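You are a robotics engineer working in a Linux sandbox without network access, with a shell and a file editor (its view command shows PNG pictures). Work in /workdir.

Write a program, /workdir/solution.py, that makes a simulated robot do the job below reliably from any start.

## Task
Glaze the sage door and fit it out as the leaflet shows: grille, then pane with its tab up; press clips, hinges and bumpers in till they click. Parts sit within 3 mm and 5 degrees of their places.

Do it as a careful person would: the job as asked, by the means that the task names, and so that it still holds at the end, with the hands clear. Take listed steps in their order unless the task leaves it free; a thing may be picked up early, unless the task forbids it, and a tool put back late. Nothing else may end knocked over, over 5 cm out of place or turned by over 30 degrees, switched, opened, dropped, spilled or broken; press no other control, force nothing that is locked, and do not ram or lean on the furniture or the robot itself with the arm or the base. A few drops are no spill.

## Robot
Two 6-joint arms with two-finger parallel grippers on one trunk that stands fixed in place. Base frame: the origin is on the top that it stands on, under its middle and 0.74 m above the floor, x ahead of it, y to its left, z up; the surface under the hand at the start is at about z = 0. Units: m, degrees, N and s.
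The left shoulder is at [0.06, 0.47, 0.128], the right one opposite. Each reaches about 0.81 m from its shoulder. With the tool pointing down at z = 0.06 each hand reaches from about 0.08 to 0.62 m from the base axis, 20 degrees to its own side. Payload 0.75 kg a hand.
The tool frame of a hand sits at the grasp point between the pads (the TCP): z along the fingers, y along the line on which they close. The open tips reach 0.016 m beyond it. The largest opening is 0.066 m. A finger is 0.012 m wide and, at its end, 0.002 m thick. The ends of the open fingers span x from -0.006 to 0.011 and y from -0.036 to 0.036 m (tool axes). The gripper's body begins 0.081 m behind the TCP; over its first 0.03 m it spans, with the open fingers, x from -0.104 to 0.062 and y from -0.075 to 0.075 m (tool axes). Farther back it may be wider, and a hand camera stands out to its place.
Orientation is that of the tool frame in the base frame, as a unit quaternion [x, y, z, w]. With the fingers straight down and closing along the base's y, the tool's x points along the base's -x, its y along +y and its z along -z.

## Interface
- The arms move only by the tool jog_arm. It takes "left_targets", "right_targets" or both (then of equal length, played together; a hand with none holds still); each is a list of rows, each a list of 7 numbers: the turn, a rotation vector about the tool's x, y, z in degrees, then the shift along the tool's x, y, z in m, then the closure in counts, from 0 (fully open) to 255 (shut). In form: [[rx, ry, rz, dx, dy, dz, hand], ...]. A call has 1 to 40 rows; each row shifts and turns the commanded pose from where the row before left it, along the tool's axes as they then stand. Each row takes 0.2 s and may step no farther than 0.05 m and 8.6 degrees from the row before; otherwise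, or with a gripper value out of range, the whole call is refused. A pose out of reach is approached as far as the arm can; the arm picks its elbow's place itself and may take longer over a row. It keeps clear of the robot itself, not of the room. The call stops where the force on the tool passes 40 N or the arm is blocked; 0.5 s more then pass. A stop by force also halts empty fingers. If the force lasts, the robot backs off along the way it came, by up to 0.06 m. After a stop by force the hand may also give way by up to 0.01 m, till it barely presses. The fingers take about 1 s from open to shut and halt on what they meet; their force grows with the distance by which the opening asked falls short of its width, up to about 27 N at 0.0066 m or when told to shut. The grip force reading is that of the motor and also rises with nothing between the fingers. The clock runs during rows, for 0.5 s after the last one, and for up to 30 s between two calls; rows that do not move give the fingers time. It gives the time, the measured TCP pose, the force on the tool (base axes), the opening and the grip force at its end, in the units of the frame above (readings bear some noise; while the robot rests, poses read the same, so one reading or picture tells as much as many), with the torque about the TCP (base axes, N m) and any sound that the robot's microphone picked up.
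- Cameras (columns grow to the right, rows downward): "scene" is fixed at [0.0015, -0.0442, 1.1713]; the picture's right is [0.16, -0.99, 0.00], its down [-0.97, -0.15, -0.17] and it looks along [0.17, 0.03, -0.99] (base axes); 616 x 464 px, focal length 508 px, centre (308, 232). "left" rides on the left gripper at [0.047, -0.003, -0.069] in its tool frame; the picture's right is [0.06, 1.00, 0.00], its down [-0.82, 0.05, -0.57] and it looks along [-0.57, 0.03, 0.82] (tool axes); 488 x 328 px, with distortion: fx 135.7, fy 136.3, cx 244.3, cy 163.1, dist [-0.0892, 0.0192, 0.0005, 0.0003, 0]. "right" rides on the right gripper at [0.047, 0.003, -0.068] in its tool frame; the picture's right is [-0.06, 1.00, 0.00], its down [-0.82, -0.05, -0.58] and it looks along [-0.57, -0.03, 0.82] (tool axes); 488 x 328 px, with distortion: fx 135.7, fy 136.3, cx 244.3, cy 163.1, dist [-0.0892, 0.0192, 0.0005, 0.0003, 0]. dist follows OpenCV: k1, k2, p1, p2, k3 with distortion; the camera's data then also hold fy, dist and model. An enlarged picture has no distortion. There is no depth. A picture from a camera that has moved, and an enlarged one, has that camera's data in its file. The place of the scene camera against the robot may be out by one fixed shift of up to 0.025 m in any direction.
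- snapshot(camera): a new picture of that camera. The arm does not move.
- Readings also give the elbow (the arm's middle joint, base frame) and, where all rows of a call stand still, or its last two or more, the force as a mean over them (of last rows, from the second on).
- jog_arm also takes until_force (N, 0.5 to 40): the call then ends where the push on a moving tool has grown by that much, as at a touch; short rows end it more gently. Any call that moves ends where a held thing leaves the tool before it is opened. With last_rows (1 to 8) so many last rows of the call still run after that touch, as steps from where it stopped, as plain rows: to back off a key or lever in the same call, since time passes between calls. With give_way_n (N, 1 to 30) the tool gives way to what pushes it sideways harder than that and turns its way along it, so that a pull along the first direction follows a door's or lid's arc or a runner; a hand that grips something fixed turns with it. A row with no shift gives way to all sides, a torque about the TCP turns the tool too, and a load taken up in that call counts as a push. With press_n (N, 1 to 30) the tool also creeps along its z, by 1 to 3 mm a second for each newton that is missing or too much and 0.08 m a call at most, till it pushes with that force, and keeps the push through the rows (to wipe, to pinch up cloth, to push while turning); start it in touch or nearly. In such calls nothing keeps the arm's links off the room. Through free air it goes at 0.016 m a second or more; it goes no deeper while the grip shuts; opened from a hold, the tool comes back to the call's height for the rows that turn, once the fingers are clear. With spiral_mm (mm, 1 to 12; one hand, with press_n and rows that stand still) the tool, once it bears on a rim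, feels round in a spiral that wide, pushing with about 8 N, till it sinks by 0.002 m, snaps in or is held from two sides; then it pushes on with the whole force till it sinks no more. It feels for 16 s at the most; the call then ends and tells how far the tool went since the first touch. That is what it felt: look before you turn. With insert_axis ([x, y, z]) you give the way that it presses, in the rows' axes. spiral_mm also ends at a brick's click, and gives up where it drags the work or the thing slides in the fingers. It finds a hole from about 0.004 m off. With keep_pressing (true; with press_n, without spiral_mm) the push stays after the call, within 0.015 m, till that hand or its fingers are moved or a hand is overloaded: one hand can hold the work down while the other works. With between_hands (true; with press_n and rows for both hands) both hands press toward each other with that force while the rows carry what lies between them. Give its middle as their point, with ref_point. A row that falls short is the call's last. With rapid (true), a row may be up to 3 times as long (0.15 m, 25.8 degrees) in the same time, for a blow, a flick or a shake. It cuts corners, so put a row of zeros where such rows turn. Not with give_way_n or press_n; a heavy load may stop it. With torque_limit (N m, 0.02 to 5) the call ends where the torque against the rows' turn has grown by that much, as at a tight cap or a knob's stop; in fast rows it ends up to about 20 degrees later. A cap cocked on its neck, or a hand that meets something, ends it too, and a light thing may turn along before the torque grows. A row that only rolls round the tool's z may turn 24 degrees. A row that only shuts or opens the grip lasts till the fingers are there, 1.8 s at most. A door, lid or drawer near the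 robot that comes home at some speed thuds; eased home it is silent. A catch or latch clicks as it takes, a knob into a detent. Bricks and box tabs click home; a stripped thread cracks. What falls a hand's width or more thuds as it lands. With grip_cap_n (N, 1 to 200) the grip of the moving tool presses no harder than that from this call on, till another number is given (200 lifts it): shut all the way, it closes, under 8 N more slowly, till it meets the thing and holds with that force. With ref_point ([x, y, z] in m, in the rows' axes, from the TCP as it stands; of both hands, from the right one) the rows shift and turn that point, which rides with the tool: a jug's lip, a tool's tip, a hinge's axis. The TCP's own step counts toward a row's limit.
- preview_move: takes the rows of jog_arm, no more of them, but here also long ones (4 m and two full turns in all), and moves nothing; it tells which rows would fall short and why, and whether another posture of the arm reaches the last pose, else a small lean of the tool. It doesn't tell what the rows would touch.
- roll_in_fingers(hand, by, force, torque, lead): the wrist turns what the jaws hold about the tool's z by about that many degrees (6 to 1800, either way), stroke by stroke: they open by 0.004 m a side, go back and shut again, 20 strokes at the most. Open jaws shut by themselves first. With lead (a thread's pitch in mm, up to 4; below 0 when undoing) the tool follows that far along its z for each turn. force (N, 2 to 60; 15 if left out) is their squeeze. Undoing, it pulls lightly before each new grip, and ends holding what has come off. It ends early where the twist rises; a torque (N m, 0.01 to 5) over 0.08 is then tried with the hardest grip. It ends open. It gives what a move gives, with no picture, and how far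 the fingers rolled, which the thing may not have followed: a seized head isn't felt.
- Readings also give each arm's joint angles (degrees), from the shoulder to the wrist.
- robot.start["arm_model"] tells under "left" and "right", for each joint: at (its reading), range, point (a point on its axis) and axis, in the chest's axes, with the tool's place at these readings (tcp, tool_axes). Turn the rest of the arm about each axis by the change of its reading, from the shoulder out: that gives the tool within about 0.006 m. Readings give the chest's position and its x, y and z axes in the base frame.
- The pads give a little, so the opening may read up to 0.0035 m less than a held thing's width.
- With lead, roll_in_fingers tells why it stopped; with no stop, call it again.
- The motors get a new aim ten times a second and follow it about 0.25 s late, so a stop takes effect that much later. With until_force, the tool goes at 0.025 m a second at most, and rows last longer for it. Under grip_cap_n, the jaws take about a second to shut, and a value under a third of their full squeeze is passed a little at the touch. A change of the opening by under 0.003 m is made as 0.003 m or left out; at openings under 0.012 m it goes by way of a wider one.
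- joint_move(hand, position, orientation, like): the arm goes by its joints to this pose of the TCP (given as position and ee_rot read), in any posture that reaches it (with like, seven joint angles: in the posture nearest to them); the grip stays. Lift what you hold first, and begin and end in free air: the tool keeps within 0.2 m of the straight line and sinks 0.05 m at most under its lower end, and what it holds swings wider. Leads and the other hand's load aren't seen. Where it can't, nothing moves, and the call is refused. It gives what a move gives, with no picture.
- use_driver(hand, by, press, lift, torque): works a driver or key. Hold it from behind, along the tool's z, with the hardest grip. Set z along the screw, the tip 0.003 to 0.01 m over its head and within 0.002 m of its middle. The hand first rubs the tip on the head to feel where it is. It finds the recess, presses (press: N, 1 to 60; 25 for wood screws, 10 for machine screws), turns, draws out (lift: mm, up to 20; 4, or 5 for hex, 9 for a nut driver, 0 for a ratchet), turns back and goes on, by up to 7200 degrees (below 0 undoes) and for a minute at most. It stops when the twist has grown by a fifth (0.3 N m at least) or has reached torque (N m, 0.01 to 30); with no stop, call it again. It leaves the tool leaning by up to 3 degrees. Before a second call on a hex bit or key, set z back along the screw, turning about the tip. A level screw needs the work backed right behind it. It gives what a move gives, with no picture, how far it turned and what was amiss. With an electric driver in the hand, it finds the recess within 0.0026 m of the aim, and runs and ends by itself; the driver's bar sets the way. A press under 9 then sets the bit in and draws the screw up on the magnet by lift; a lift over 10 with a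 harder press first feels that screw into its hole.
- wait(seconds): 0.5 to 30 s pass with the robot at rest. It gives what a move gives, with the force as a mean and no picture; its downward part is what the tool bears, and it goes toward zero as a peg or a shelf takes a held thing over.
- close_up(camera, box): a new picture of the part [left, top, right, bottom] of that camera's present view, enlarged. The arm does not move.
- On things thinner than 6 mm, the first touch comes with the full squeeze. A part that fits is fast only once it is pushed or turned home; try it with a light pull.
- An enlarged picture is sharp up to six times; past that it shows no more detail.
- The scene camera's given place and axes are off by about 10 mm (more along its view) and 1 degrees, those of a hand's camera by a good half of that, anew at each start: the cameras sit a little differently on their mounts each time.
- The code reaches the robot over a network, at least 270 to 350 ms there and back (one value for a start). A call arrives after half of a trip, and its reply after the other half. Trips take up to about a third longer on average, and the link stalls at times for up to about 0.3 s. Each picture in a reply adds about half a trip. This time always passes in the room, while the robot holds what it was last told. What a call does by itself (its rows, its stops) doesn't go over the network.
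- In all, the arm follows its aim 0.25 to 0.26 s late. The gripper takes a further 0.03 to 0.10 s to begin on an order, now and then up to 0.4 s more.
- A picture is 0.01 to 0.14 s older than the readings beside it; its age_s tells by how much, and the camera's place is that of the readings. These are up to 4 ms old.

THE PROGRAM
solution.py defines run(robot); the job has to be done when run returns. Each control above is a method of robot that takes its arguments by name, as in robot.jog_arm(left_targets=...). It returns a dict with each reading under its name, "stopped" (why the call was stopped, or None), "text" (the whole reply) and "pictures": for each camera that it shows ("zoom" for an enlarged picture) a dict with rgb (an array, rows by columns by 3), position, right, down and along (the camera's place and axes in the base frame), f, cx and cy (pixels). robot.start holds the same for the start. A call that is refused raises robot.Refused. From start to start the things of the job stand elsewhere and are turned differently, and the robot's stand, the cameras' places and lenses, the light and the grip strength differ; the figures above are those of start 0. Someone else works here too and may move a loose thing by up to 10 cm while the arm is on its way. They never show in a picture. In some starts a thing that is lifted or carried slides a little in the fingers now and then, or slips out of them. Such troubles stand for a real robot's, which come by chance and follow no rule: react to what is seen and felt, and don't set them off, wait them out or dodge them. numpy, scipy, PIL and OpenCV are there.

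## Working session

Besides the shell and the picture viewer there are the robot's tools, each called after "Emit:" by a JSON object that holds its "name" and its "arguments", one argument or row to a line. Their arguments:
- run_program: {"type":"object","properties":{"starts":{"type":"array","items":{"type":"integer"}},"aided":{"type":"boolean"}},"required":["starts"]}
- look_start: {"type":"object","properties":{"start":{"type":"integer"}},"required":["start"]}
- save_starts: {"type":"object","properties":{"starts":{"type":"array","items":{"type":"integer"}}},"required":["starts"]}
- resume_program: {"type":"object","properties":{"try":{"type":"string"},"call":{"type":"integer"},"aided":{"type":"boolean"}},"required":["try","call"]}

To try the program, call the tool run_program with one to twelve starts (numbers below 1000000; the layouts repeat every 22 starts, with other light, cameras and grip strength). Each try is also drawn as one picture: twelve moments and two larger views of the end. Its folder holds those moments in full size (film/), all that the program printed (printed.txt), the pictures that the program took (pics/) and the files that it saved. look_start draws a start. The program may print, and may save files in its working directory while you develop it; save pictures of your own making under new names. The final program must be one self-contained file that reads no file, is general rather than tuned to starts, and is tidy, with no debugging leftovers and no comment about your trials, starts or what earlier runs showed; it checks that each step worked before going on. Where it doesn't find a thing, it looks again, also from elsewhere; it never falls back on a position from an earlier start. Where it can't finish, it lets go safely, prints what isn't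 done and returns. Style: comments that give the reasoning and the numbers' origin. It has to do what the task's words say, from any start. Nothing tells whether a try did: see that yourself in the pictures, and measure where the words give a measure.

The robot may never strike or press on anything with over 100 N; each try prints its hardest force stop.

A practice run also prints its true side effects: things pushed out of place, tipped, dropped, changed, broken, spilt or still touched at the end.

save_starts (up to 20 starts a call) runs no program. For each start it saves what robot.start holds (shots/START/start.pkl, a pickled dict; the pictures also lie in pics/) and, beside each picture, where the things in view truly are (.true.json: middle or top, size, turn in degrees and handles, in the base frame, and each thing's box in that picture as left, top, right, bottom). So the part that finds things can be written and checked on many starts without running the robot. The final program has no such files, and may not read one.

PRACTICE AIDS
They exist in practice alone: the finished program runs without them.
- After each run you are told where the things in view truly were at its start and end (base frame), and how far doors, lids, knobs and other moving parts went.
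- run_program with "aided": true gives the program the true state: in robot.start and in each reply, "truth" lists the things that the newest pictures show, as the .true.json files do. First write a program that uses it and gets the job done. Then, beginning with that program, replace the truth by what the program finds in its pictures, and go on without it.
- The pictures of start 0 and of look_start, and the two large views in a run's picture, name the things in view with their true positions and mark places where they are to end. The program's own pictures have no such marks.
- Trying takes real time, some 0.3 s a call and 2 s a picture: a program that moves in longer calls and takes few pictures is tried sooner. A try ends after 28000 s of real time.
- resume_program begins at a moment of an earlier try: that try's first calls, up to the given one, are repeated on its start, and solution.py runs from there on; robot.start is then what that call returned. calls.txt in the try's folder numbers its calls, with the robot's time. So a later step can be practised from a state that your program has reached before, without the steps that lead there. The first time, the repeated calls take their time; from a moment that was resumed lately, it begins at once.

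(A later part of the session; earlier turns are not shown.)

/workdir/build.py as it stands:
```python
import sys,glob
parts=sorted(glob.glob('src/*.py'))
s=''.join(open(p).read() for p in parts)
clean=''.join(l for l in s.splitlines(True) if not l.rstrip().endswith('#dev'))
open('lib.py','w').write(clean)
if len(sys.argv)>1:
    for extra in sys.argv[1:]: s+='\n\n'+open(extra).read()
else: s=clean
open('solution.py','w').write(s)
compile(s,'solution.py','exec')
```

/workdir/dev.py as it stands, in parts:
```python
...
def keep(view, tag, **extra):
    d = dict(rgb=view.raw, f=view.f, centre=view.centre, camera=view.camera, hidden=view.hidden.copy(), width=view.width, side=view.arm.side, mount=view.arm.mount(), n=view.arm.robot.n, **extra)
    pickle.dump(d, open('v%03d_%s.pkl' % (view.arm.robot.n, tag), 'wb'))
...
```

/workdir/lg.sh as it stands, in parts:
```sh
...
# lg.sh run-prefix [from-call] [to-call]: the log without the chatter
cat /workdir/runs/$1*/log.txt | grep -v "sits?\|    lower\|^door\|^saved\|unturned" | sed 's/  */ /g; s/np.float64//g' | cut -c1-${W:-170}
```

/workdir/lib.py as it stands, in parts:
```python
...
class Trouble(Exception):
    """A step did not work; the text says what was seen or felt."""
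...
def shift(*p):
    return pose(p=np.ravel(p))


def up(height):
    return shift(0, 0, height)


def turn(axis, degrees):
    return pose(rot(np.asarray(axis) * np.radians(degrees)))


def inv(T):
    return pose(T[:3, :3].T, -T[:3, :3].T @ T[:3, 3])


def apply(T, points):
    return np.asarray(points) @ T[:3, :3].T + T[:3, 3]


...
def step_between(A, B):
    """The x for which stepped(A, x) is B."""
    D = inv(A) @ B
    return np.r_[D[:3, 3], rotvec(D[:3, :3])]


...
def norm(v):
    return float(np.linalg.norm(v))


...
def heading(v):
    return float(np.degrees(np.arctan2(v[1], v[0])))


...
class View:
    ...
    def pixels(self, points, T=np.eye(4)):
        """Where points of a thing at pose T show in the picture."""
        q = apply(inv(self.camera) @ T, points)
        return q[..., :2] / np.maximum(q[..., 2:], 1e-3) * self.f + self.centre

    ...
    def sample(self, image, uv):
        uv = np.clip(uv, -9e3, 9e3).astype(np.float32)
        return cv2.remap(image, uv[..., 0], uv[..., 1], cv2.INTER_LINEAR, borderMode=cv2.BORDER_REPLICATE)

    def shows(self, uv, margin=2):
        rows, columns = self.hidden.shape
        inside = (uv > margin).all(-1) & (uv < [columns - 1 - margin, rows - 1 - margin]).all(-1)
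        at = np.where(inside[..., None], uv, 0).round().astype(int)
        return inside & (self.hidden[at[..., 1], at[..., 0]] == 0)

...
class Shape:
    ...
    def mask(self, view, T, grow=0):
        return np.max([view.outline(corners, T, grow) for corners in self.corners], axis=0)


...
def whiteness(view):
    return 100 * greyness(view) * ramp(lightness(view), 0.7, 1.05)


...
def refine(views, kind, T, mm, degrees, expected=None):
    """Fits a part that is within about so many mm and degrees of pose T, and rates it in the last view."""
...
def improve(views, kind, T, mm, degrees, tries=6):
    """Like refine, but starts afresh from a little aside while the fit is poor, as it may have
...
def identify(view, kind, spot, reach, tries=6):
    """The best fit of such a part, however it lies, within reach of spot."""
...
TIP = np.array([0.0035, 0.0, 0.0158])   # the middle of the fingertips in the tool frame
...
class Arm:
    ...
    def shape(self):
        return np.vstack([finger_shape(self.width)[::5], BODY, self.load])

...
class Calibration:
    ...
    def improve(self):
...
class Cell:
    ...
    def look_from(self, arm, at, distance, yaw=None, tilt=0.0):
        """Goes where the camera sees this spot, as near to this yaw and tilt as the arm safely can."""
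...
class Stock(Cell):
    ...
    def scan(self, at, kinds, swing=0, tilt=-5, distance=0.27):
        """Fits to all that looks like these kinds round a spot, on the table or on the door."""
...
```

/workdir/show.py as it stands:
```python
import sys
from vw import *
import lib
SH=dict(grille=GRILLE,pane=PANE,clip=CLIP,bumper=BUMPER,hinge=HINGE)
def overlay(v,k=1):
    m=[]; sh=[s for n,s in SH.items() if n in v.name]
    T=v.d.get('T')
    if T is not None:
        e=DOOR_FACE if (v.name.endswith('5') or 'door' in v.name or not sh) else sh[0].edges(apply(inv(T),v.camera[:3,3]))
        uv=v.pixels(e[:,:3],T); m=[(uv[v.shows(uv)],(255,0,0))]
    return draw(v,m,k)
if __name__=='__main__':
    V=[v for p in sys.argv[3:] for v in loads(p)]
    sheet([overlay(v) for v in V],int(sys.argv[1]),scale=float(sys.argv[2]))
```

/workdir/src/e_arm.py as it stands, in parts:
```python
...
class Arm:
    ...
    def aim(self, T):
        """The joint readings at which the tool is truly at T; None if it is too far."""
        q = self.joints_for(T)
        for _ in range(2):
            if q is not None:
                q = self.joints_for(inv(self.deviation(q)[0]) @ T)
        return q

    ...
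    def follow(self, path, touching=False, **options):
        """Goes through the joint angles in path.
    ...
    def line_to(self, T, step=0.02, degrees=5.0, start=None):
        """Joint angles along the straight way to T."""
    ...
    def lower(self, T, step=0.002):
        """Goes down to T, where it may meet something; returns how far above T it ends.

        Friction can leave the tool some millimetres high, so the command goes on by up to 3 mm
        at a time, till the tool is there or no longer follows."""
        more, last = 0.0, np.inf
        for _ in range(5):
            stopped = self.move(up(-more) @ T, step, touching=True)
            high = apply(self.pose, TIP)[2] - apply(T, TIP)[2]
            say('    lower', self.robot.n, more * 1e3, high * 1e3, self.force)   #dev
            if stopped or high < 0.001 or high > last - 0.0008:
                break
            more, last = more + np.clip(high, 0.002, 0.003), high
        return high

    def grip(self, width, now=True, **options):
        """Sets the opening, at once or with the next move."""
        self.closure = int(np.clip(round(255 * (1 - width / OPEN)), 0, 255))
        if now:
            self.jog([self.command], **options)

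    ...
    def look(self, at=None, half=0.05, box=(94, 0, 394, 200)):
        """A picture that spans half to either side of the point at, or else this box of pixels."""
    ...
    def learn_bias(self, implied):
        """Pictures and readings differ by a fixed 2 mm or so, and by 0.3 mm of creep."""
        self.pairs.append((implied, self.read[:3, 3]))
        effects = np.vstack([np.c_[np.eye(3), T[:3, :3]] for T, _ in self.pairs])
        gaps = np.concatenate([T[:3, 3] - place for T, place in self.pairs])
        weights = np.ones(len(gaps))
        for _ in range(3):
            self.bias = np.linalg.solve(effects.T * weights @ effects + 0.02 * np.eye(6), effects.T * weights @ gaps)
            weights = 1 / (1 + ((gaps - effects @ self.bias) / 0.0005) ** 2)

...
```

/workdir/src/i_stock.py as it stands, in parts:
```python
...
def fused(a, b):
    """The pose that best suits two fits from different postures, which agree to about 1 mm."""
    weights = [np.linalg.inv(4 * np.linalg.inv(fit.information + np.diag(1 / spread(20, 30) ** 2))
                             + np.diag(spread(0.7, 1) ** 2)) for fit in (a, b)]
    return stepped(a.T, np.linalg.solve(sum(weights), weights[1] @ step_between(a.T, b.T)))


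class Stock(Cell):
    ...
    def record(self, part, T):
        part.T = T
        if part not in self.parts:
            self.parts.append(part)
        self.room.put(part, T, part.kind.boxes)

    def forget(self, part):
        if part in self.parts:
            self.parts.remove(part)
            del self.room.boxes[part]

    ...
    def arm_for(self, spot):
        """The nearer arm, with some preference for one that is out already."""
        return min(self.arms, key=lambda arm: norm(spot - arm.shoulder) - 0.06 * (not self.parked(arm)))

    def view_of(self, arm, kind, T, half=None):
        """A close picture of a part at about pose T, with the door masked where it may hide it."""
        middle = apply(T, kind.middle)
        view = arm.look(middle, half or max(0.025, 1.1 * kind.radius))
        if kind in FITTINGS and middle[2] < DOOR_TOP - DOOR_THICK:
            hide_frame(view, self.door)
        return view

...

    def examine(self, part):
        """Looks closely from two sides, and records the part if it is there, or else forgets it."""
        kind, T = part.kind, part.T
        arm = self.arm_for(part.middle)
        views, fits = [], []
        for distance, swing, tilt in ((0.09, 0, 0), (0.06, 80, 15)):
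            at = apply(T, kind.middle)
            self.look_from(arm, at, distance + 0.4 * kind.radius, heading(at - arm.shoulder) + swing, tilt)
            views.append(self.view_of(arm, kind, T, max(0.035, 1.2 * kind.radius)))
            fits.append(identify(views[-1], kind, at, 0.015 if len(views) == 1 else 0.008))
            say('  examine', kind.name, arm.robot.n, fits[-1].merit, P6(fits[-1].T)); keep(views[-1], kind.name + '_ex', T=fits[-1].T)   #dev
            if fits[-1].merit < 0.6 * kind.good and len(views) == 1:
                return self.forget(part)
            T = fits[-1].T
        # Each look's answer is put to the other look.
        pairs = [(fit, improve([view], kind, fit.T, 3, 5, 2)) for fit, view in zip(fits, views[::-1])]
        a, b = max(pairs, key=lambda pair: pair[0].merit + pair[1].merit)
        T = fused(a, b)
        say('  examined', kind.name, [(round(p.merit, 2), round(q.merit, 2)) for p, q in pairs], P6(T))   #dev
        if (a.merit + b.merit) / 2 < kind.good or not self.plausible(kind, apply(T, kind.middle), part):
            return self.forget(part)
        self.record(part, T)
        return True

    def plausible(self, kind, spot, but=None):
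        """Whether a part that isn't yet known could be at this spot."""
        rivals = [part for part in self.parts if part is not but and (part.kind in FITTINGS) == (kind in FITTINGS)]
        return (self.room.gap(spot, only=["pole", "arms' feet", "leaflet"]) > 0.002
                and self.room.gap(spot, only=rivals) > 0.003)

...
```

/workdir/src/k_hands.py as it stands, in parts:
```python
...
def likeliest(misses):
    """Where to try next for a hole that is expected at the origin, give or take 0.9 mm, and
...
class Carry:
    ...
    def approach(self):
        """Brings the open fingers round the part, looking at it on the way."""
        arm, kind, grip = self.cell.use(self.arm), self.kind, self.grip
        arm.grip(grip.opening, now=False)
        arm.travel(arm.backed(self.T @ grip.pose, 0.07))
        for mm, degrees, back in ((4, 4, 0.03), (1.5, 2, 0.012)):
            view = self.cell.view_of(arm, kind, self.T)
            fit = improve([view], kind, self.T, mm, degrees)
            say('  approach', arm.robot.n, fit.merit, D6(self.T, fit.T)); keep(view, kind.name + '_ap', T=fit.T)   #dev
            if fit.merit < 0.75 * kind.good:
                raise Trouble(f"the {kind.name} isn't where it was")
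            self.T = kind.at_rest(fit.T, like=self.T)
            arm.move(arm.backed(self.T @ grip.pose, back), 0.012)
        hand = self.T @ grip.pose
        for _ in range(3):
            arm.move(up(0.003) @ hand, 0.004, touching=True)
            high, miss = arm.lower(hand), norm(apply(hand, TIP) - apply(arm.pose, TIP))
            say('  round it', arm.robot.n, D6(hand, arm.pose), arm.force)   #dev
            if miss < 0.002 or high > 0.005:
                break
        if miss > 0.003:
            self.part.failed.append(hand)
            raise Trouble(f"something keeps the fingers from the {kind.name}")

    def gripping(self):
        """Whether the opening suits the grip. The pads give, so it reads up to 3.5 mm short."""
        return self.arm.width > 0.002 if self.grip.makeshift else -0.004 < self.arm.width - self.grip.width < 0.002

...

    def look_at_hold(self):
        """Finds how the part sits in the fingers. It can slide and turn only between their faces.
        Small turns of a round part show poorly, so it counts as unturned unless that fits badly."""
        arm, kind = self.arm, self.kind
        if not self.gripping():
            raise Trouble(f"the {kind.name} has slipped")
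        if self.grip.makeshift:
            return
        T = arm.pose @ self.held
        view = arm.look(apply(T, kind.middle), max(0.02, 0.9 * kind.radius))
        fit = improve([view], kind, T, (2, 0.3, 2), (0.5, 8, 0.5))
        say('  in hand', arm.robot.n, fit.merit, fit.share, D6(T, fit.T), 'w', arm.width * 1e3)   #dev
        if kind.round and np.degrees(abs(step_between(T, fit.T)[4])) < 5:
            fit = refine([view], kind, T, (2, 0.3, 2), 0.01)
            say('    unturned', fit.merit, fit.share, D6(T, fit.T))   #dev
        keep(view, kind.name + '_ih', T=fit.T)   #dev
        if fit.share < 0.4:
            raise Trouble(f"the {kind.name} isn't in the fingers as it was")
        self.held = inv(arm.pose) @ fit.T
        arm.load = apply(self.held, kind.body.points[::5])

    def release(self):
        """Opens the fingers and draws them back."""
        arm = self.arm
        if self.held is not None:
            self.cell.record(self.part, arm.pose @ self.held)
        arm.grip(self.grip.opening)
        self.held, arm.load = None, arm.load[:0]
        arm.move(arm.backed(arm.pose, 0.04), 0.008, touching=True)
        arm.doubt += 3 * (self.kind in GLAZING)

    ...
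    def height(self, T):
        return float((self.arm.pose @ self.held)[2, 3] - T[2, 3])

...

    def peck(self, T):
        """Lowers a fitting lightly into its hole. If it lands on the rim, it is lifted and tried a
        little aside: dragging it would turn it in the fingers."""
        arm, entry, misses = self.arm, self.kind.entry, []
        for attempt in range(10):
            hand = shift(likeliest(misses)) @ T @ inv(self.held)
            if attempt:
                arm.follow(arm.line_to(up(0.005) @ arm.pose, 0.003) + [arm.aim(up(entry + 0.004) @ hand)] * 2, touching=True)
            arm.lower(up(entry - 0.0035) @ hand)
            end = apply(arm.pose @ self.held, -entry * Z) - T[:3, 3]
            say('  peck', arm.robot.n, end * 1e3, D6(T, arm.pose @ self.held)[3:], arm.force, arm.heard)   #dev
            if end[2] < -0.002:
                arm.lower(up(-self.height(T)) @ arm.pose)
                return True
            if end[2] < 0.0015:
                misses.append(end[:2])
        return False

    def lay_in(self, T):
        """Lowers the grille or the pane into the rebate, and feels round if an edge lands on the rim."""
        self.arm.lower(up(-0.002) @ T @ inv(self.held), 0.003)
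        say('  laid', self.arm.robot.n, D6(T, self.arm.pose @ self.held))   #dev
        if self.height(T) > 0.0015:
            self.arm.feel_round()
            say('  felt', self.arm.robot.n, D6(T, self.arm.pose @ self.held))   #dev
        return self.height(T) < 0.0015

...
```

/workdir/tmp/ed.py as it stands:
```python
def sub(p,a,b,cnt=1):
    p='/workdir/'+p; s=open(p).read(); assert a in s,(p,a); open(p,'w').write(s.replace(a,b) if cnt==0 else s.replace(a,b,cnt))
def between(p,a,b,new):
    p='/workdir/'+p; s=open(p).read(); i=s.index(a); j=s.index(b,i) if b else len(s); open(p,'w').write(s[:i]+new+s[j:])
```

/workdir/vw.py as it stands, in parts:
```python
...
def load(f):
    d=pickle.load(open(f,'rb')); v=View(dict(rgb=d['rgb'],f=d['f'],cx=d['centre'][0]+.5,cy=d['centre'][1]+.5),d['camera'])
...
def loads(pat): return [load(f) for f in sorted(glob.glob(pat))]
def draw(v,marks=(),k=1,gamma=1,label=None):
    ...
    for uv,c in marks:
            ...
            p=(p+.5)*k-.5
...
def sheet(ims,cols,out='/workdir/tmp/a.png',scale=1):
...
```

View /workdir/tmp/a.png

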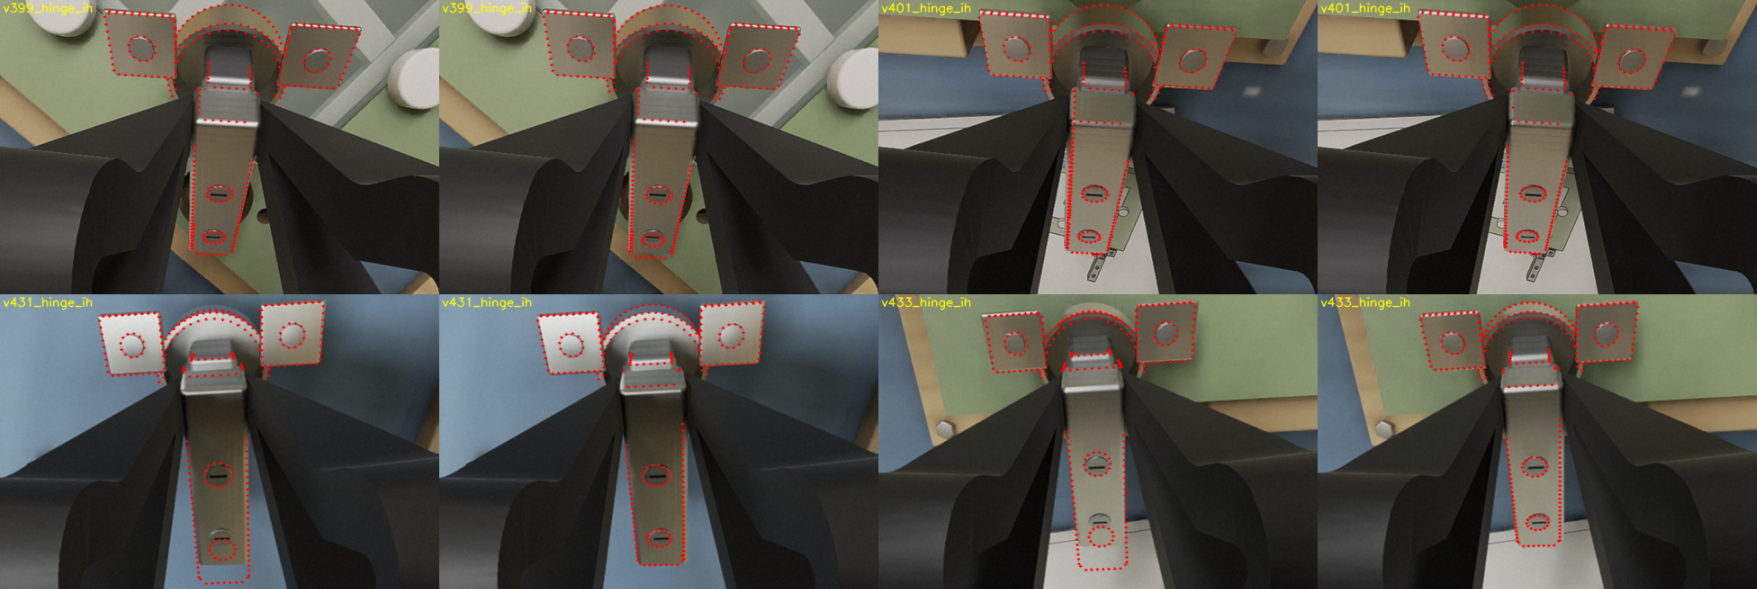

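```bash
cd /workdir; python3 - <<'E'
import sys; sys.path[:0]=['/workdir/tmp']
from ed import *
between('src/k_hands.py','    def look_at_hold(self):','    def release(self):','''    def look_at_hold(self):
        """Finds how the part sits in the fingers. It can slide and turn only between their faces.
        Small turns of a round part show poorly, so it counts as unturned unless it has clearly slid."""
        arm, kind = self.arm, self.kind
        if not self.gripping():
            raise Trouble(f"the {kind.name} has slipped")
        if self.grip.makeshift:
            return
        T = arm.pose @ self.held
        view = arm.look(apply(T, kind.middle), max(0.02, 0.9 * kind.radius))
        pivot = shift(apply(self.held[:3, :3].T @ np.eye(3, 4) if False else inv(self.held), (0, 0, 0.011)))
        fit = max((refine([view], kind, T @ pivot @ turn(Y, pitch) @ inv(pivot), (3, 0.4, 3), (0.5, 4, 0.5))
                   for pitch in sorted(range(-18, 19, 3), key=abs)), key=lambda fit: fit.share)
        say('  in hand', arm.robot.n, fit.merit, fit.share, D6(T, fit.T), 'w', arm.width * 1e3)   #dev
        if kind.round:
            unturned = refine([view], kind, T, (3, 0.4, 3), 0.01)
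            say('    unturned', unturned.merit, unturned.share, D6(T, unturned.T))   #dev
            if norm(step_between(T, unturned.T)[:3]) < 0.0016 and unturned.share > 0.5:
                fit = unturned
        keep(view, kind.name + '_ih', T=fit.T)   #dev
        if fit.share < 0.45:
            raise Trouble(f"the {kind.name} isn't in the fingers as it was")
        self.held = inv(arm.pose) @ fit.T
        arm.load = apply(self.held, kind.body.points[::5])

''')
sub('src/k_hands.py','shift(apply(self.held[:3, :3].T @ np.eye(3, 4) if False else inv(self.held), (0, 0, 0.011)))','shift(apply(inv(self.held), TIP - 0.003 * Z))')
sub('src/e_arm.py','''        at a time, till the tool is there or no longer follows."""''','''        at a time, till the tool is there, no longer follows or bears on something. In free air
        the force reads up to 3.5 N."""''')
sub('src/e_arm.py','if stopped or high < 0.001 or high > last - 0.0008:','if stopped or high < 0.001 or high > last - 0.0008 or self.force[2] > 4.5:')
between('src/k_hands.py','    def peck(self, T):','    def lay_in(self, T):','''    def peck(self, T):
        """Lowers a fitting lightly into its hole. If it lands on the rim, it is lifted and tried a
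        little aside: dragging it would turn it in the fingers."""
        arm, entry, misses = self.arm, self.kind.entry, []
        for attempt in range(7):
            hand = shift(likeliest(misses)) @ T @ inv(self.held)
            if attempt:
                arm.follow(arm.line_to(up(0.005) @ arm.pose, 0.003) + [arm.aim(up(entry + 0.004) @ hand)] * 2, touching=True)
            arm.lower(up(entry - 0.0035) @ hand)
            end = apply(arm.pose @ self.held, -entry * Z) - T[:3, 3]
            say('  peck', arm.robot.n, end * 1e3, D6(T, arm.pose @ self.held)[3:], arm.force, arm.heard)   #dev
            if end[2] < -0.0015 and arm.force[2] < 4.5:
                # The catch stops it about 2 mm short of home.
                arm.lower(up(-self.height(T)) @ arm.pose)
                say('  down', arm.robot.n, D6(T, arm.pose @ self.held), arm.force)   #dev
                return self.height(T) < 0.0045 and norm(step_between(T, arm.pose @ self.held)[:2]) < 0.002
            if end[2] < 0.0015:
                misses.append(end[:2])
        return False

''')
sub('src/k_hands.py','for _ in range(3):\n            seen, self.arm.heard','for _ in range(4):\n            seen, self.arm.heard')
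sub('src/k_hands.py','''            fit = improve([view], kind, self.T, mm, degrees)
''','''            # One view shows a hinge's pitch worse than the two views in which it was found.
            fit = improve([view], kind, self.T, mm, 0.1 if kind is hinge else degrees)
''')
sub('src/k_hands.py','if fit.merit < 0.75 * kind.good:','if fit.merit < 0.55 * kind.good or fit.share < 0.35:')
sub('src/k_hands.py',"say('  approach', arm.robot.n, fit.merit,","say('  approach', arm.robot.n, fit.merit, fit.share,")

between('src/i_stock.py','    def examine(self, part):','    def plausible(self','''    def look_closely(self, kind, T, distance, swing, tilt):
        """A close picture of a part at about pose T by the nearer arm, or else by the other."""
        at = apply(T, kind.middle)
        for arm in sorted(self.arms, key=lambda arm: arm is not self.arm_for(at)):
            try:
                self.look_from(arm, at, distance + 0.4 * kind.radius, heading(at - arm.shoulder) + swing, tilt)
                return self.view_of(arm, kind, T, max(0.035, 1.2 * kind.radius))
            except OutOfReach:
                continue
        return None

    def examine(self, part):
        """Looks closely from two sides, and records the part if it is there, or else forgets it.
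        One that is expected at the spot needs less proof than a new one."""
        kind, T = part.kind, part.T
        good = kind.good * (0.7 if part in self.parts else 1)
        views, fits = [], []
        for how, reach in (((0.09, 0, 0), 0.015), ((0.06, 80, 15), 0.008)):
            view = self.look_closely(kind, T, *how)
            if view is None:
                return self.forget(part)
            fit = identify(view, kind, apply(T, kind.middle), reach)
            say('  examine', kind.name, view.arm.robot.n, fit.merit, fit.share, P6(fit.T)); keep(view, kind.name + '_ex', T=fit.T)   #dev
            if not views and fit.merit < 0.55 * kind.good:
                return self.forget(part)
            views, fits, T = views + [view], fits + [fit], fit.T
        # Each look's answer is put to the other look.
        pairs = [(fit, improve([view], kind, fit.T, 3, 5, 2)) for fit, view in zip(fits, views[::-1])]
        a, b = max(pairs, key=lambda pair: pair[0].merit + pair[1].merit)
        T = fused(a, b)
        say('  examined', kind.name, [(round(p.merit, 2), round(q.merit, 2)) for p, q in pairs], P6(T))   #dev
        if (a.merit + b.merit) / 2 < good or not self.plausible(kind, apply(T, kind.middle), part):
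            return self.forget(part)
        self.record(part, T)
        return True

''')
E
grep -n "gap(spot, only=\[\"door\"\])" -n src/i_stock.py; grep -v "lower\|sits\|^door" runs/031_start47/log.txt | sed 's/  */ /g; s/np.float64//g' | cut -c1-170 | tail -75
```

```text
112:                    return self.plausible(kind, spot) and (self.over_door(spot) if raised else self.room.gap(spot, only=["door"]) > 0.002)
scan 272 [ 0.21 -0.41 0.01] [('clip', (0.68), 239, -467, 10)]
 examine clip 274 0.822 [ 239.2 -469. 9.2 180. 179.2 -10.1]
 examine clip 276 0.674 [ 239.2 -468.9 9.2 175.1 179.4 78.4]
 examined clip [((0.82), (0.66)), ((0.67), (0.83))] [ 239.2 -468.9 9.2 175.3 179.4 19.4]
LEG clip right 276 costs 1.000 1.381 [ 358.9 -117.6 8.9 -75. 180. 0. ] tilts [40, 47] w 0.024 to [301.4 20.2 61.2 90.5 93. 90.5] False
 approach 278 0.410 [ 0.32 0.54 -0.04 0.04 -0.1 -0.07]
TROUBLE 278 the clip isn't where it was
 examine clip 282 0.782 [ 358.8 -117.7 9. 180. 179. 37.1]
 examine clip 284 0.605 [ 358.6 -117.8 8.8 179.4 179.4 117.8]
 examined clip [((0.78), (0.6)), ((0.6), (0.79))] [ 358.7 -117.7 8.9 179.6 179.4 60.6]
LEG clip right 284 costs 1.000 1.381 [ 358.7 -117.7 8.9 -75. 180. 0. ] tilts [40, 47] w 0.024 to [301.4 20.2 61.2 90.5 93. 90.5] False
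 approach 286 0.438 [ 0.23 0.35 -0.52 0.02 -0.25 2.32]
 approach 288 0.391 [-0.03 -0.12 0.35 0.02 -0.12 0.09]
TROUBLE 288 the clip isn't where it was
 examine clip 292 0.736 [ 359.1 -117.5 9.4 180. 178.6 49.2]
 examine clip 294 0.607 [ 358.7 -117.9 9. 179.3 179.2 118.5]
 examined clip [((0.74), (0.6)), ((0.61), (0.74))] [ 358.9 -117.7 9.2 179.9 179. 75. ]
LEG clip right 294 costs 1.000 1.381 [ 358.9 -117.6 9.2 -75. 180. 0. ] tilts [40, 47] w 0.024 to [301.4 20.2 61.2 90.5 93. 90.5] False
 approach 296 0.431 [-0.03 0.46 -0.22 0.06 -0.11 1.81]
 approach 298 0.413 [ 0.54 0.02 0.23 0.02 -0.05 0.2 ]
 round it 303 [-1.38 -2.25 -0.01 0.7 -0.57 0.45] [-0.3 1.1 4.7]
 round it 306 [-1.25 -1.12 -0.86 0.41 -0.43 0.21] [0.8 0.8 1.6]
 round it 309 [-1.44 -1.2 -0.09 0.18 -0.47 0.02] [-0.6 -0.3 3.1]
 gripped 310 22.200 [-1.38 -1.21 -0.01 0.31 -0.42 -0.1 ]
 in hand 312 0.413 0.766 [-1.32 -0.01 0.42 -0.2 -0.42 0.11] w 22.200
 unturned 0.392 0.727 [-1.03 -0.02 0.3 -0. -0. -0. ]
 in hand 314 0.446 0.727 [ 0.01 0.26 0.27 -0.07 -0.2 0.11] w 22.200
 unturned 0.448 0.731 [ 0.04 0.24 0.26 -0. -0. 0. ]
 put 316 [-0.76 0.15 0.85 0.08 0.02 -0.15]
 examine clip 320 0.538 [ 296.7 21.6 59.7 -131. 94. 88.6]
 examine clip 322 0.481 [ 296.2 21.4 60.5 -146.6 93.9 88.7]
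 examined clip [((0.54), (0.48)), ((0.48), (0.52))] [ 296.5 21.5 60.3 -135.1 93.9 88.7]
scan 324 [0.3 0.02 0.06] []
scan 326 [ 0.28 -0.06 0.01] []
scan 329 [0.28 0.12 0.01] [('clip', (0.45), 346, 235, 13), ('clip', (0.54), 271, 212, 9)]
scan 332 [ 0.46 -0.06 0.01] []
scan 335 [0.46 0.12 0.01] [('clip', (0.43), 317, 236, 13)]
scan 338 [ 0.1 -0.06 0.01] [('clip', (0.35), 164, -170, 14)]
scan 341 [0.1 0.12 0.01] []
scan 344 [ 0.28 -0.24 0.01] []
scan 347 [0.28 0.3 0.01] []
scan 350 [ 0.46 -0.24 0.01] []
scan 353 [0.46 0.3 0.01] []
scan 356 [ 0.1 -0.24 0.01] []
scan 359 [0.1 0.3 0.01] []
scan 362 [ 0.28 -0.42 0.01] []
scan 365 [0.28 0.48 0.01] []
scan 367 [ 0.46 -0.42 0.01] []
 examine clip 370 0.000 [286.6 196.2 8.9 0. 0. 0. ]
Traceback (most recent call last):
 File "solution.py", line 1965, in run
 job.work()
 ~~~~~~~~^^
 File "solution.py", line 1890, in work
 self.fill(seat)
 ~~~~~~~~~^^^^^^
 File "solution.py", line 1874, in fill
 self.look_for(part)
 ~~~~~~~~~~~~~^^^^^^
 File "solution.py", line 1799, in look_for
 self.find([part.kind], spot)
 ~~~~~~~~~^^^^^^^^^^^^^^^^^^^
 File "solution.py", line 1440, in find
 self.follow_up(leads, 0.65)
 ~~~~~~~~~~~~~~^^^^^^^^^^^^^
 File "solution.py", line 1423, in follow_up
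 self.examine(Part(kind, fit.T))
 ~~~~~~~~~~~~^^^^^^^^^^^^^^^^^^^
 File "solution.py", line 1377, in examine
 self.look_from(arm, at, distance + 0.4 * kind.radius, heading(at - arm.shoulder) + swing, tilt)
 ~~~~~~~~~~~~~~^^^^^^^^^^^^^^^^^^^^^^^^^^^^^^^^^^^^^^^^^^^^^^^^^^^^^^^^^^^^^^^^^^^^^^^^^^^^^^^^^
 File "solution.py", line 1119, in look_from
 raise OutOfReach(f"the {arm.side} arm can't look there")
<run_path>.OutOfReach: the left arm can't look there
```

```bash
cd /workdir; python3 build.py; python3 - <<'E'
import sys; sys.path[:0]=['/workdir']
from show import *
V=[load('runs/031_start47/'+n+'.pkl') for n in ('v320_clip_ex','v322_clip_ex','v324_scan','v329_scan')]
sheet([overlay(v) if 'T' in v.d else draw(v) for v in V]+[(whiteness(v)*2.55).astype(np.uint8) for v in V],4,scale=.9)
E
```

```text
(no output)
```

View /workdir/tmp/a.png

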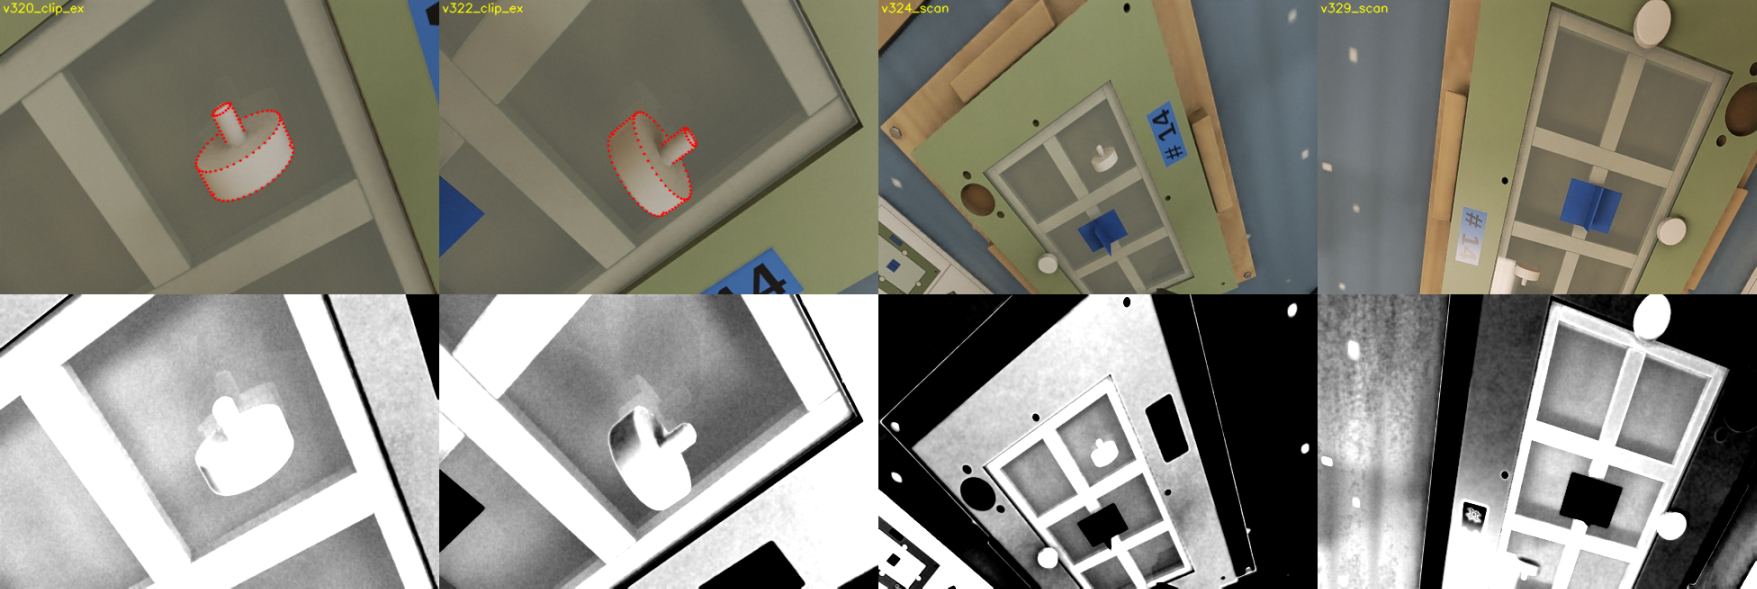

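```bash
cd /workdir; cat tmp/ds.py; cat tmp/t_sv.py; ls data/22 | tr '\n' ' '; cat > tmp/t_wb.py <<'E'
import sys; sys.path[:0]=['/workdir']
from show import *
P=np.array([(x,y,0) for x in np.arange(-.11,.111,.01) for y in np.arange(-.155,.156,.01) if abs(x)>.085 or abs(y)>.13])
def col(v,T,pts):
    uv=v.pixels(pts,T); ok=v.shows(uv)&(apply(inv(v.camera)@T,pts)[:,2]>.01)
    if ok.sum()<max(3,len(pts)//12): return None
    return np.median(v.sample(v.rgb,uv[ok][None])[0],0)
def chroma(c): c=np.log(c+10); return np.array([c[1]-c[0],c[1]-c[2],c[1]])
for d in sorted(glob.glob('data/*'))+glob.glob('runs/031*'):
    st=sorted(glob.glob(d+'/state*.pkl'))[0]; door=pickle.load(open(st,'rb'))['door']; o=d[-2:]
    V=loads(d+'/v*survey.pkl')+loads(d+'/v*scan.pkl')+loads(d+'/v*leaflet.pkl')
    for side in ('left','right'):
        cs=[col(v,door,P) for v in V if v.arm.side==side]; cs=np.array([chroma(c) for c in cs if c is not None])
        if len(cs): o+=f' | {len(cs)} {cs.mean(0)} sd {cs.std(0)}'
    print(o)
E
python3 tmp/t_wb.py
```

```text
import sys; sys.path[:0]=['/workdir']
from vw import *
def truths(n,name):
    tr=[]
    for t in pickle.load(open(f'/workdir/data/{n}/things.pkl','rb'))['things']:
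        if name in t['name'] and 'centre' in t and not any(norm(np.array(t['centre'])-u['centre'])<.008 for u in tr): tr.append(t)
    return tr
def off(n):
    d=[t for t in truths(n,'sage door')][0]['centre']; return (door(n)[:3,3]-d)*[1,1,0]
def door(n): return pickle.load(open(f'/workdir/data/{n}/things.pkl','rb'))['door']
K={k.name:k for k in GLAZING+FITTINGS}
def over(v,k,T,label,size=None):
    e=k.shape.edges(apply(inv(T),v.camera[:3,3])); uv=v.pixels(e[:,:3],T); im=draw(v,[(uv[v.shows(uv)],(255,0,0))],label=' ')
    if size: im=cv2.getRectSubPix(im,(size,size),tuple(v.pixels(k.middle,T)))
    cv2.putText(im,label,(3,13),0,.45,(255,255,0),1,cv2.LINE_AA); return im
from ds import *
import time
for name in sys.argv[1:]:
  k=K[name]; TP=[]; FP=[]; t0=time.time(); ims=[]
  for n in range(22,44):
    tr=[np.array(t['centre'])+off(n) for t in truths(n,name)]; best=[0]*len(tr); D=door(n); fp=[]
    room=Room(); foot=D@shift(JIG_HALF[0]+.02,-.04,-DOOR_TOP)
    for i,v in enumerate(loads(f'data/{n}/v*survey.pkl')):
        if (i<3)!=(name in('pane','grille')): continue
        hide_frame(v,D)
        wanted=lambda p: room.gap([p],['table'])>0 and v.shows(v.pixels(p))
        for f in sightings(v,k,v.d['at']*[1,1,0]+[0,0,dict(pane=.038,grille=.025,hinge=.018).get(name,.013)],.14,wanted):
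            p=apply(f.T,k.middle); d=[norm((p-t)[:2]) for t in tr]
            if min(d)<.012: j=int(np.argmin(d)); best[j]=max(best[j],f.merit)
            else: fp.append((f.merit,n,over(v,k,f.T,f'{n} {f.merit:.2f}',120)))
    TP+=best; FP+=fp
    print(name,n,np.array(best),'false',np.array(sorted([f[0] for f in fp])[::-1][:4])) if min(best)<max([0]+[f[0] for f in fp])+.05 else 0
  print(name,'true',np.percentile(TP,[0,2,10,50,90]),'false',len(FP),np.percentile([0]+[f[0] for f in FP],[50,90,98,100]),'s/start',(time.time()-t0)/22,flush=True)
  if FP: sheet([f[2] for f in sorted(FP,key=lambda f:-f[0])[:14]],14,out=f'tmp/fp_{name}.png')
calls.txt film film.png log.txt mycalls.txt parts.pkl pics printed.txt solution.py state.pkl things.pkl v056_survey.pkl v058_survey.pkl v060_survey.pkl v062_survey.pkl v064_survey.pkl v067_survey.pkl v069_survey.pkl v071_survey.pkl v073_survey.pkl v075_survey.pkl v077_survey.pkl v079_survey.pkl v081_survey.pkl v083_survey.pkl v085_survey.pkl v087_survey.pkl v089_clip1a.pkl v091_clip1b.pkl v093_hinge2a.pkl v095_hinge2b.pkl v097_clip3a.pkl v099_clip3b.pkl v101_clip4a.pkl v103_clip4b.pkl v105_hinge5a.pkl v107_hinge5b.pkl v109_bumper6a.pkl v111_bumper6b.pkl v113_clip7a.pkl v115_clip7b.pkl v117_bumper8a.pkl v119_bumper8b.pkl v122_grille9a.pkl v124_grille9b.pkl v126_pane10a.pkl v128_pane10b.pkl 22 | 2 [0.05 0.19 5.18] sd [0.01 0.07 0.04] | 4 [0.07 0.28 5.1 ] sd [0.   0.01 0.06]
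23 | 3 [0.1  0.24 5.23] sd [0.01 0.03 0.01] | 3 [0.09 0.28 5.18] sd [0.   0.01 0.08]
24 | 2 [-0.01  0.27  5.2 ] sd [0.01 0.07 0.03] | 4 [0.03 0.33 5.04] sd [0.   0.01 0.07]
25 | 3 [0.12 0.29 5.1 ] sd [0.01 0.02 0.03] | 3 [0.08 0.33 5.05] sd [0.   0.   0.04]
26 | 4 [0.05 0.25 5.27] sd [0.01 0.05 0.03] | 3 [-0.    0.31  5.2 ] sd [0.   0.02 0.05]
27 | 4 [0.07 0.25 5.04] sd [0.01 0.03 0.1 ] | 3 [0.02 0.31 5.11] sd [0.   0.01 0.08]
28 | 2 [0.02 0.25 5.11] sd [0.01 0.07 0.03] | 4 [0.05 0.33 5.14] sd [0.   0.01 0.05]
29 | 4 [0.01 0.33 5.03] sd [0.01 0.02 0.05] | 3 [0.06 0.31 5.07] sd [0.   0.01 0.07]
30 | 1 [0.1  0.23 5.23] sd [0. 0. 0.] | 5 [0.05 0.25 5.1 ] sd [0.01 0.02 0.06]
31 | 3 [0.04 0.21 5.19] sd [0.01 0.04 0.05] | 4 [0.06 0.25 5.25] sd [0.   0.02 0.07]
32 | 1 [0.04 0.28 5.27] sd [0. 0. 0.] | 5 [0.01 0.33 5.26] sd [0.   0.03 0.06]
33 | 3 [0.06 0.29 4.97] sd [0.01 0.02 0.05] | 2 [0.06 0.33 5.18] sd [0.   0.01 0.03]
34 | 3 [0.07 0.18 5.18] sd [0.02 0.05 0.05] | 5 [0.07 0.26 5.23] sd [0.   0.02 0.06]
35 | 3 [0.04 0.29 5.11] sd [0.01 0.05 0.01] | 4 [0.05 0.31 5.19] sd [0.   0.02 0.04]
36 | 2 [0.02 0.25 5.32] sd [0.   0.05 0.02] | 4 [0.03 0.3  5.27] sd [0.   0.02 0.09]
37 | 4 [0.06 0.28 4.97] sd [0.01 0.02 0.07] | 3 [0.09 0.27 5.02] sd [0.   0.01 0.02]
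38 | 4 [0.06 0.33 5.01] sd [0.01 0.02 0.07] | 3 [0.06 0.33 4.97] sd [0.   0.02 0.02]
39 | 4 [0.03 0.32 5.07] sd [0.01 0.03 0.08] | 3 [0.03 0.34 5.23] sd [0.   0.01 0.09]
40 | 3 [0.03 0.3  5.09] sd [0.01 0.04 0.02] | 2 [0.07 0.32 5.06] sd [0.   0.01 0.03]
41 | 3 [0.06 0.2  5.25] sd [0.01 0.03 0.04] | 4 [0.04 0.2  5.3 ] sd [0.   0.04 0.04]
42 | 1 [0.01 0.32 5.15] sd [0. 0. 0.] | 6 [0.01 0.34 5.12] sd [0.   0.02 0.04]
43 | 4 [0.   0.35 4.89] sd [0.01 0.02 0.05] | 3 [0.05 0.35 4.93] sd [0.   0.01 0.03]
52 | 6 [0.06 0.27 5.2 ] sd [0.   0.02 0.04]
50 | 11 [0.04 0.18 5.16] sd [0.01 0.05 0.09] | 28 [0.07 0.23 5.16] sd [0.01 0.04 0.07]
47 | 6 [-0.03  0.34  5.01] sd [0.01 0.03 0.03] | 7 [0.03 0.34 4.96] sd [0.01 0.01 0.09]
58 | 1 [0.01 0.31 5.15] sd [0. 0. 0.] | 4 [0.05 0.34 4.98] sd [0.01 0.02 0.07]
```

```bash
cd /workdir; cat > tmp/t_wb2.py <<'E'
import sys; sys.path[:0]=['/workdir']
from show import *
exec(open('tmp/t_wb.py').read().split('for d in')[0].split('from show import *')[1])
R=[]
for d in sorted(glob.glob('data/*'))+glob.glob('runs/031*'):
    st=sorted(glob.glob(d+'/state*.pkl'))[0]; door=pickle.load(open(st,'rb'))['door']; o=d[-2:]
    V=loads(d+'/v*survey.pkl')+loads(d+'/v*scan.pkl')+loads(d+'/v*leaflet.pkl')
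    for side in ('left','right'):
        cs=[col(v,door,P) for v in V if v.arm.side==side]; cs=np.array([chroma(c) for c in cs if c is not None])
        if not len(cs): continue
        im=np.array(Image.open(d+f'/pics/000_{side}.png').convert('RGB')).astype(float)[:150].reshape(-1,3); L=np.log(im+10)
        blue=L[:,2]-L[:,0]; sel=(blue>np.percentile(blue,70))&(blue<np.percentile(blue,95))&(im.max(1)>60)
        t=chroma(np.median(im[sel],0)); R.append(np.r_[cs.mean(0),t]); 
R=np.array(R); print(R.mean(0),R.std(0)); print((R[:,:3]-R[:,3:]).std(0)); print(np.corrcoef(R.T))
E
python3 tmp/t_wb2.py; grep "^door left" runs/031_start47/log.txt | head -3; sed -n 15,24p runs/031_start47/mycalls.txt | cut -c1-100
```

```text
[ 0.05  0.29  5.13  0.12 -0.07  4.83] [0.03 0.05 0.1  0.03 0.04 0.12]
[0.02 0.04 0.13]
[[ 1.   -0.35  0.03  0.81 -0.61  0.26]
 [-0.35  1.   -0.52 -0.36  0.51 -0.06]
 [ 0.03 -0.52  1.    0.   -0.06  0.36]
 [ 0.81 -0.36  0.    1.   -0.8   0.29]
 [-0.61  0.51 -0.06 -0.8   1.   -0.34]
 [ 0.26 -0.06  0.36  0.29 -0.34  1.  ]]
door left 22 share 0.359 169 mm [-5.88 12.91 -2.99] deg [-5.34  1.78  5.6 ]
door left 24 share 0.953 492 mm [-9.67  8.53  1.8 ] deg [-0.92  0.49  7.13]
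door left 26 share 0.956 368 mm [ 2.25 -0.25 -0.3 ] deg [ 0.09 -0.01  0.03]
15 jog_arm {'left_targets': 18} t=24.4 p=[0.321, 0.0657, 0.2655] F=[-1.5, 1.8, -0.7] w=0.0655 g=0.1 
16 close_up {'camera': 'left', 'box': [64, 0, 424, 242]} 
17 jog_arm {'left_targets': 18} t=29.4 p=[0.3437, 0.4723, 0.2348] F=[1.1, -0.1, -0.2] w=0.0655 g=0.0
18 jog_arm {'right_targets': 18} t=33.9 p=[0.3207, -0.0678, 0.2629] F=[-2.8, -4.0, -4.0] w=0.0653 g=
19 close_up {'camera': 'right', 'box': [64, 0, 424, 242]} 
20 jog_arm {'right_targets': 18} t=38.8 p=[0.3434, -0.4686, 0.2333] F=[2.0, 1.0, -0.2] w=0.0653 g=0.
21 jog_arm {'left_targets': 15} t=42.7 p=[0.3709, 0.1339, 0.215] F=[-3.1, 3.8, -2.5] w=0.0655 g=0.0 
22 close_up {'camera': 'left', 'box': [94, 0, 394, 200]} 
23 jog_arm {'left_targets': 8} t=45.8 p=[0.3453, 0.1435, 0.179] F=[3.0, -3.8, 1.4] w=0.0655 g=0.1 st
24 close_up {'camera': 'left', 'box': [94, 0, 394, 200]} 
```

```bash
cd /workdir; cat > tmp/t_wb3.py <<'E'
import sys; sys.path[:0]=['/workdir']
from show import *
exec(open('tmp/t_wb.py').read().split('for d in')[0].split('from show import *')[1])
import collections
A=collections.defaultdict(list)
cells=np.array([(x+a,y+b,-.001) for x in (-.035,.035) for y in (-.076,.076) for a in (-.012,0,.012) for b in (-.015,0,.015)])
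bars=np.array([(0,y,-.005) for y in np.r_[-.11:-.04:.005,.04:.11:.005]])
jig=np.array([(x,y,-.038) for x in (-.14,.14) for y in np.r_[-.18:-.07:.01,.07:.18:.01]])
for d in glob.glob('runs/031*'):
    st=sorted(glob.glob(d+'/state*.pkl'))[0]; door=pickle.load(open(st,'rb'))['door']
    glz=[int(l.split()[3]) for l in open(d+'/log.txt') if l.startswith('LEG pane')][-1]+22
    V=loads(d+'/v*.pkl')
    for side in ('left','right'):
        W=[v for v in V if v.arm.side==side]
        cs=[col(v,door,P) for v in W if 'scan' in v.name or 'leaf' in v.name or 'grille' in v.name]; cs=[c for c in cs if c is not None]
        if not cs: continue
        ref=chroma(np.median(cs,0)); 
        for v in W:
            def add(k,c):
                if c is not None: A[k].append(chroma(c)-ref+[.05,.29,0])
            add('door',col(v,door,P)); add('jig',col(v,door,jig))
            if v.d['n']>glz: add('window',col(v,door,cells)); add('bars',col(v,door,bars))
            for k in (clip,bumper):
                if k.name in v.name and v.name[-2:] in('ex','ap','bp') and refine([v],k,v.d['T'],1,1).share>.6:
                    m=cv2.erode(k.shape.mask(v,v.d['T']),np.ones((5,5)))>0
                    px=v.rgb[m&(v.hidden==0)]
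                    for c in px[::max(1,len(px)//20)]: add(k.name+('@door' if v.d['T'][2,3]>.045 else ''),c)
for k,a in A.items(): a=np.array(a); print(k,len(a),*[np.percentile(a[:,i],[3,25,50,75,97]) for i in range(3)])
E
python3 tmp/t_wb3.py
```

```text
jig 230 [-0.2  -0.17 -0.13 -0.1   0.06] [0.27 0.32 0.36 0.39 0.45] [-0.68 -0.29 -0.15 -0.04  0.08]
door 152 [0.03 0.05 0.05 0.06 0.08] [0.23 0.29 0.32 0.35 0.39] [-0.21 -0.11 -0.03  0.02  0.09]
bumper 377 [-0.14 -0.08 -0.06 -0.04 -0.01] [0.01 0.04 0.08 0.12 0.29] [-2.17 -1.52 -1.29 -1.   -0.72]
clip 2305 [-0.13 -0.03 -0.02 -0.02 -0.01] [0.01 0.02 0.04 0.1  0.25] [-0.35  0.17  0.24  0.29  0.37]
window 116 [-0.03  0.01  0.02  0.02  0.03] [0.1  0.15 0.17 0.19 0.23] [-0.38 -0.26 -0.2  -0.15  0.28]
bars 109 [-0.04 -0.01 -0.01 -0.    0.01] [0.1  0.13 0.14 0.16 0.21] [-0.22  0.04  0.09  0.13  0.19]
clip@door 293 [-0.08 -0.03 -0.02 -0.01 -0.  ] [0.02 0.05 0.08 0.12 0.2 ] [-0.22  0.14  0.21  0.27  0.34]
bumper@door 42 [-0.08 -0.04 -0.04 -0.02 -0.  ] [0.07 0.09 0.1  0.14 0.28] [-1.43 -1.22 -1.04 -0.91 -0.74]
```

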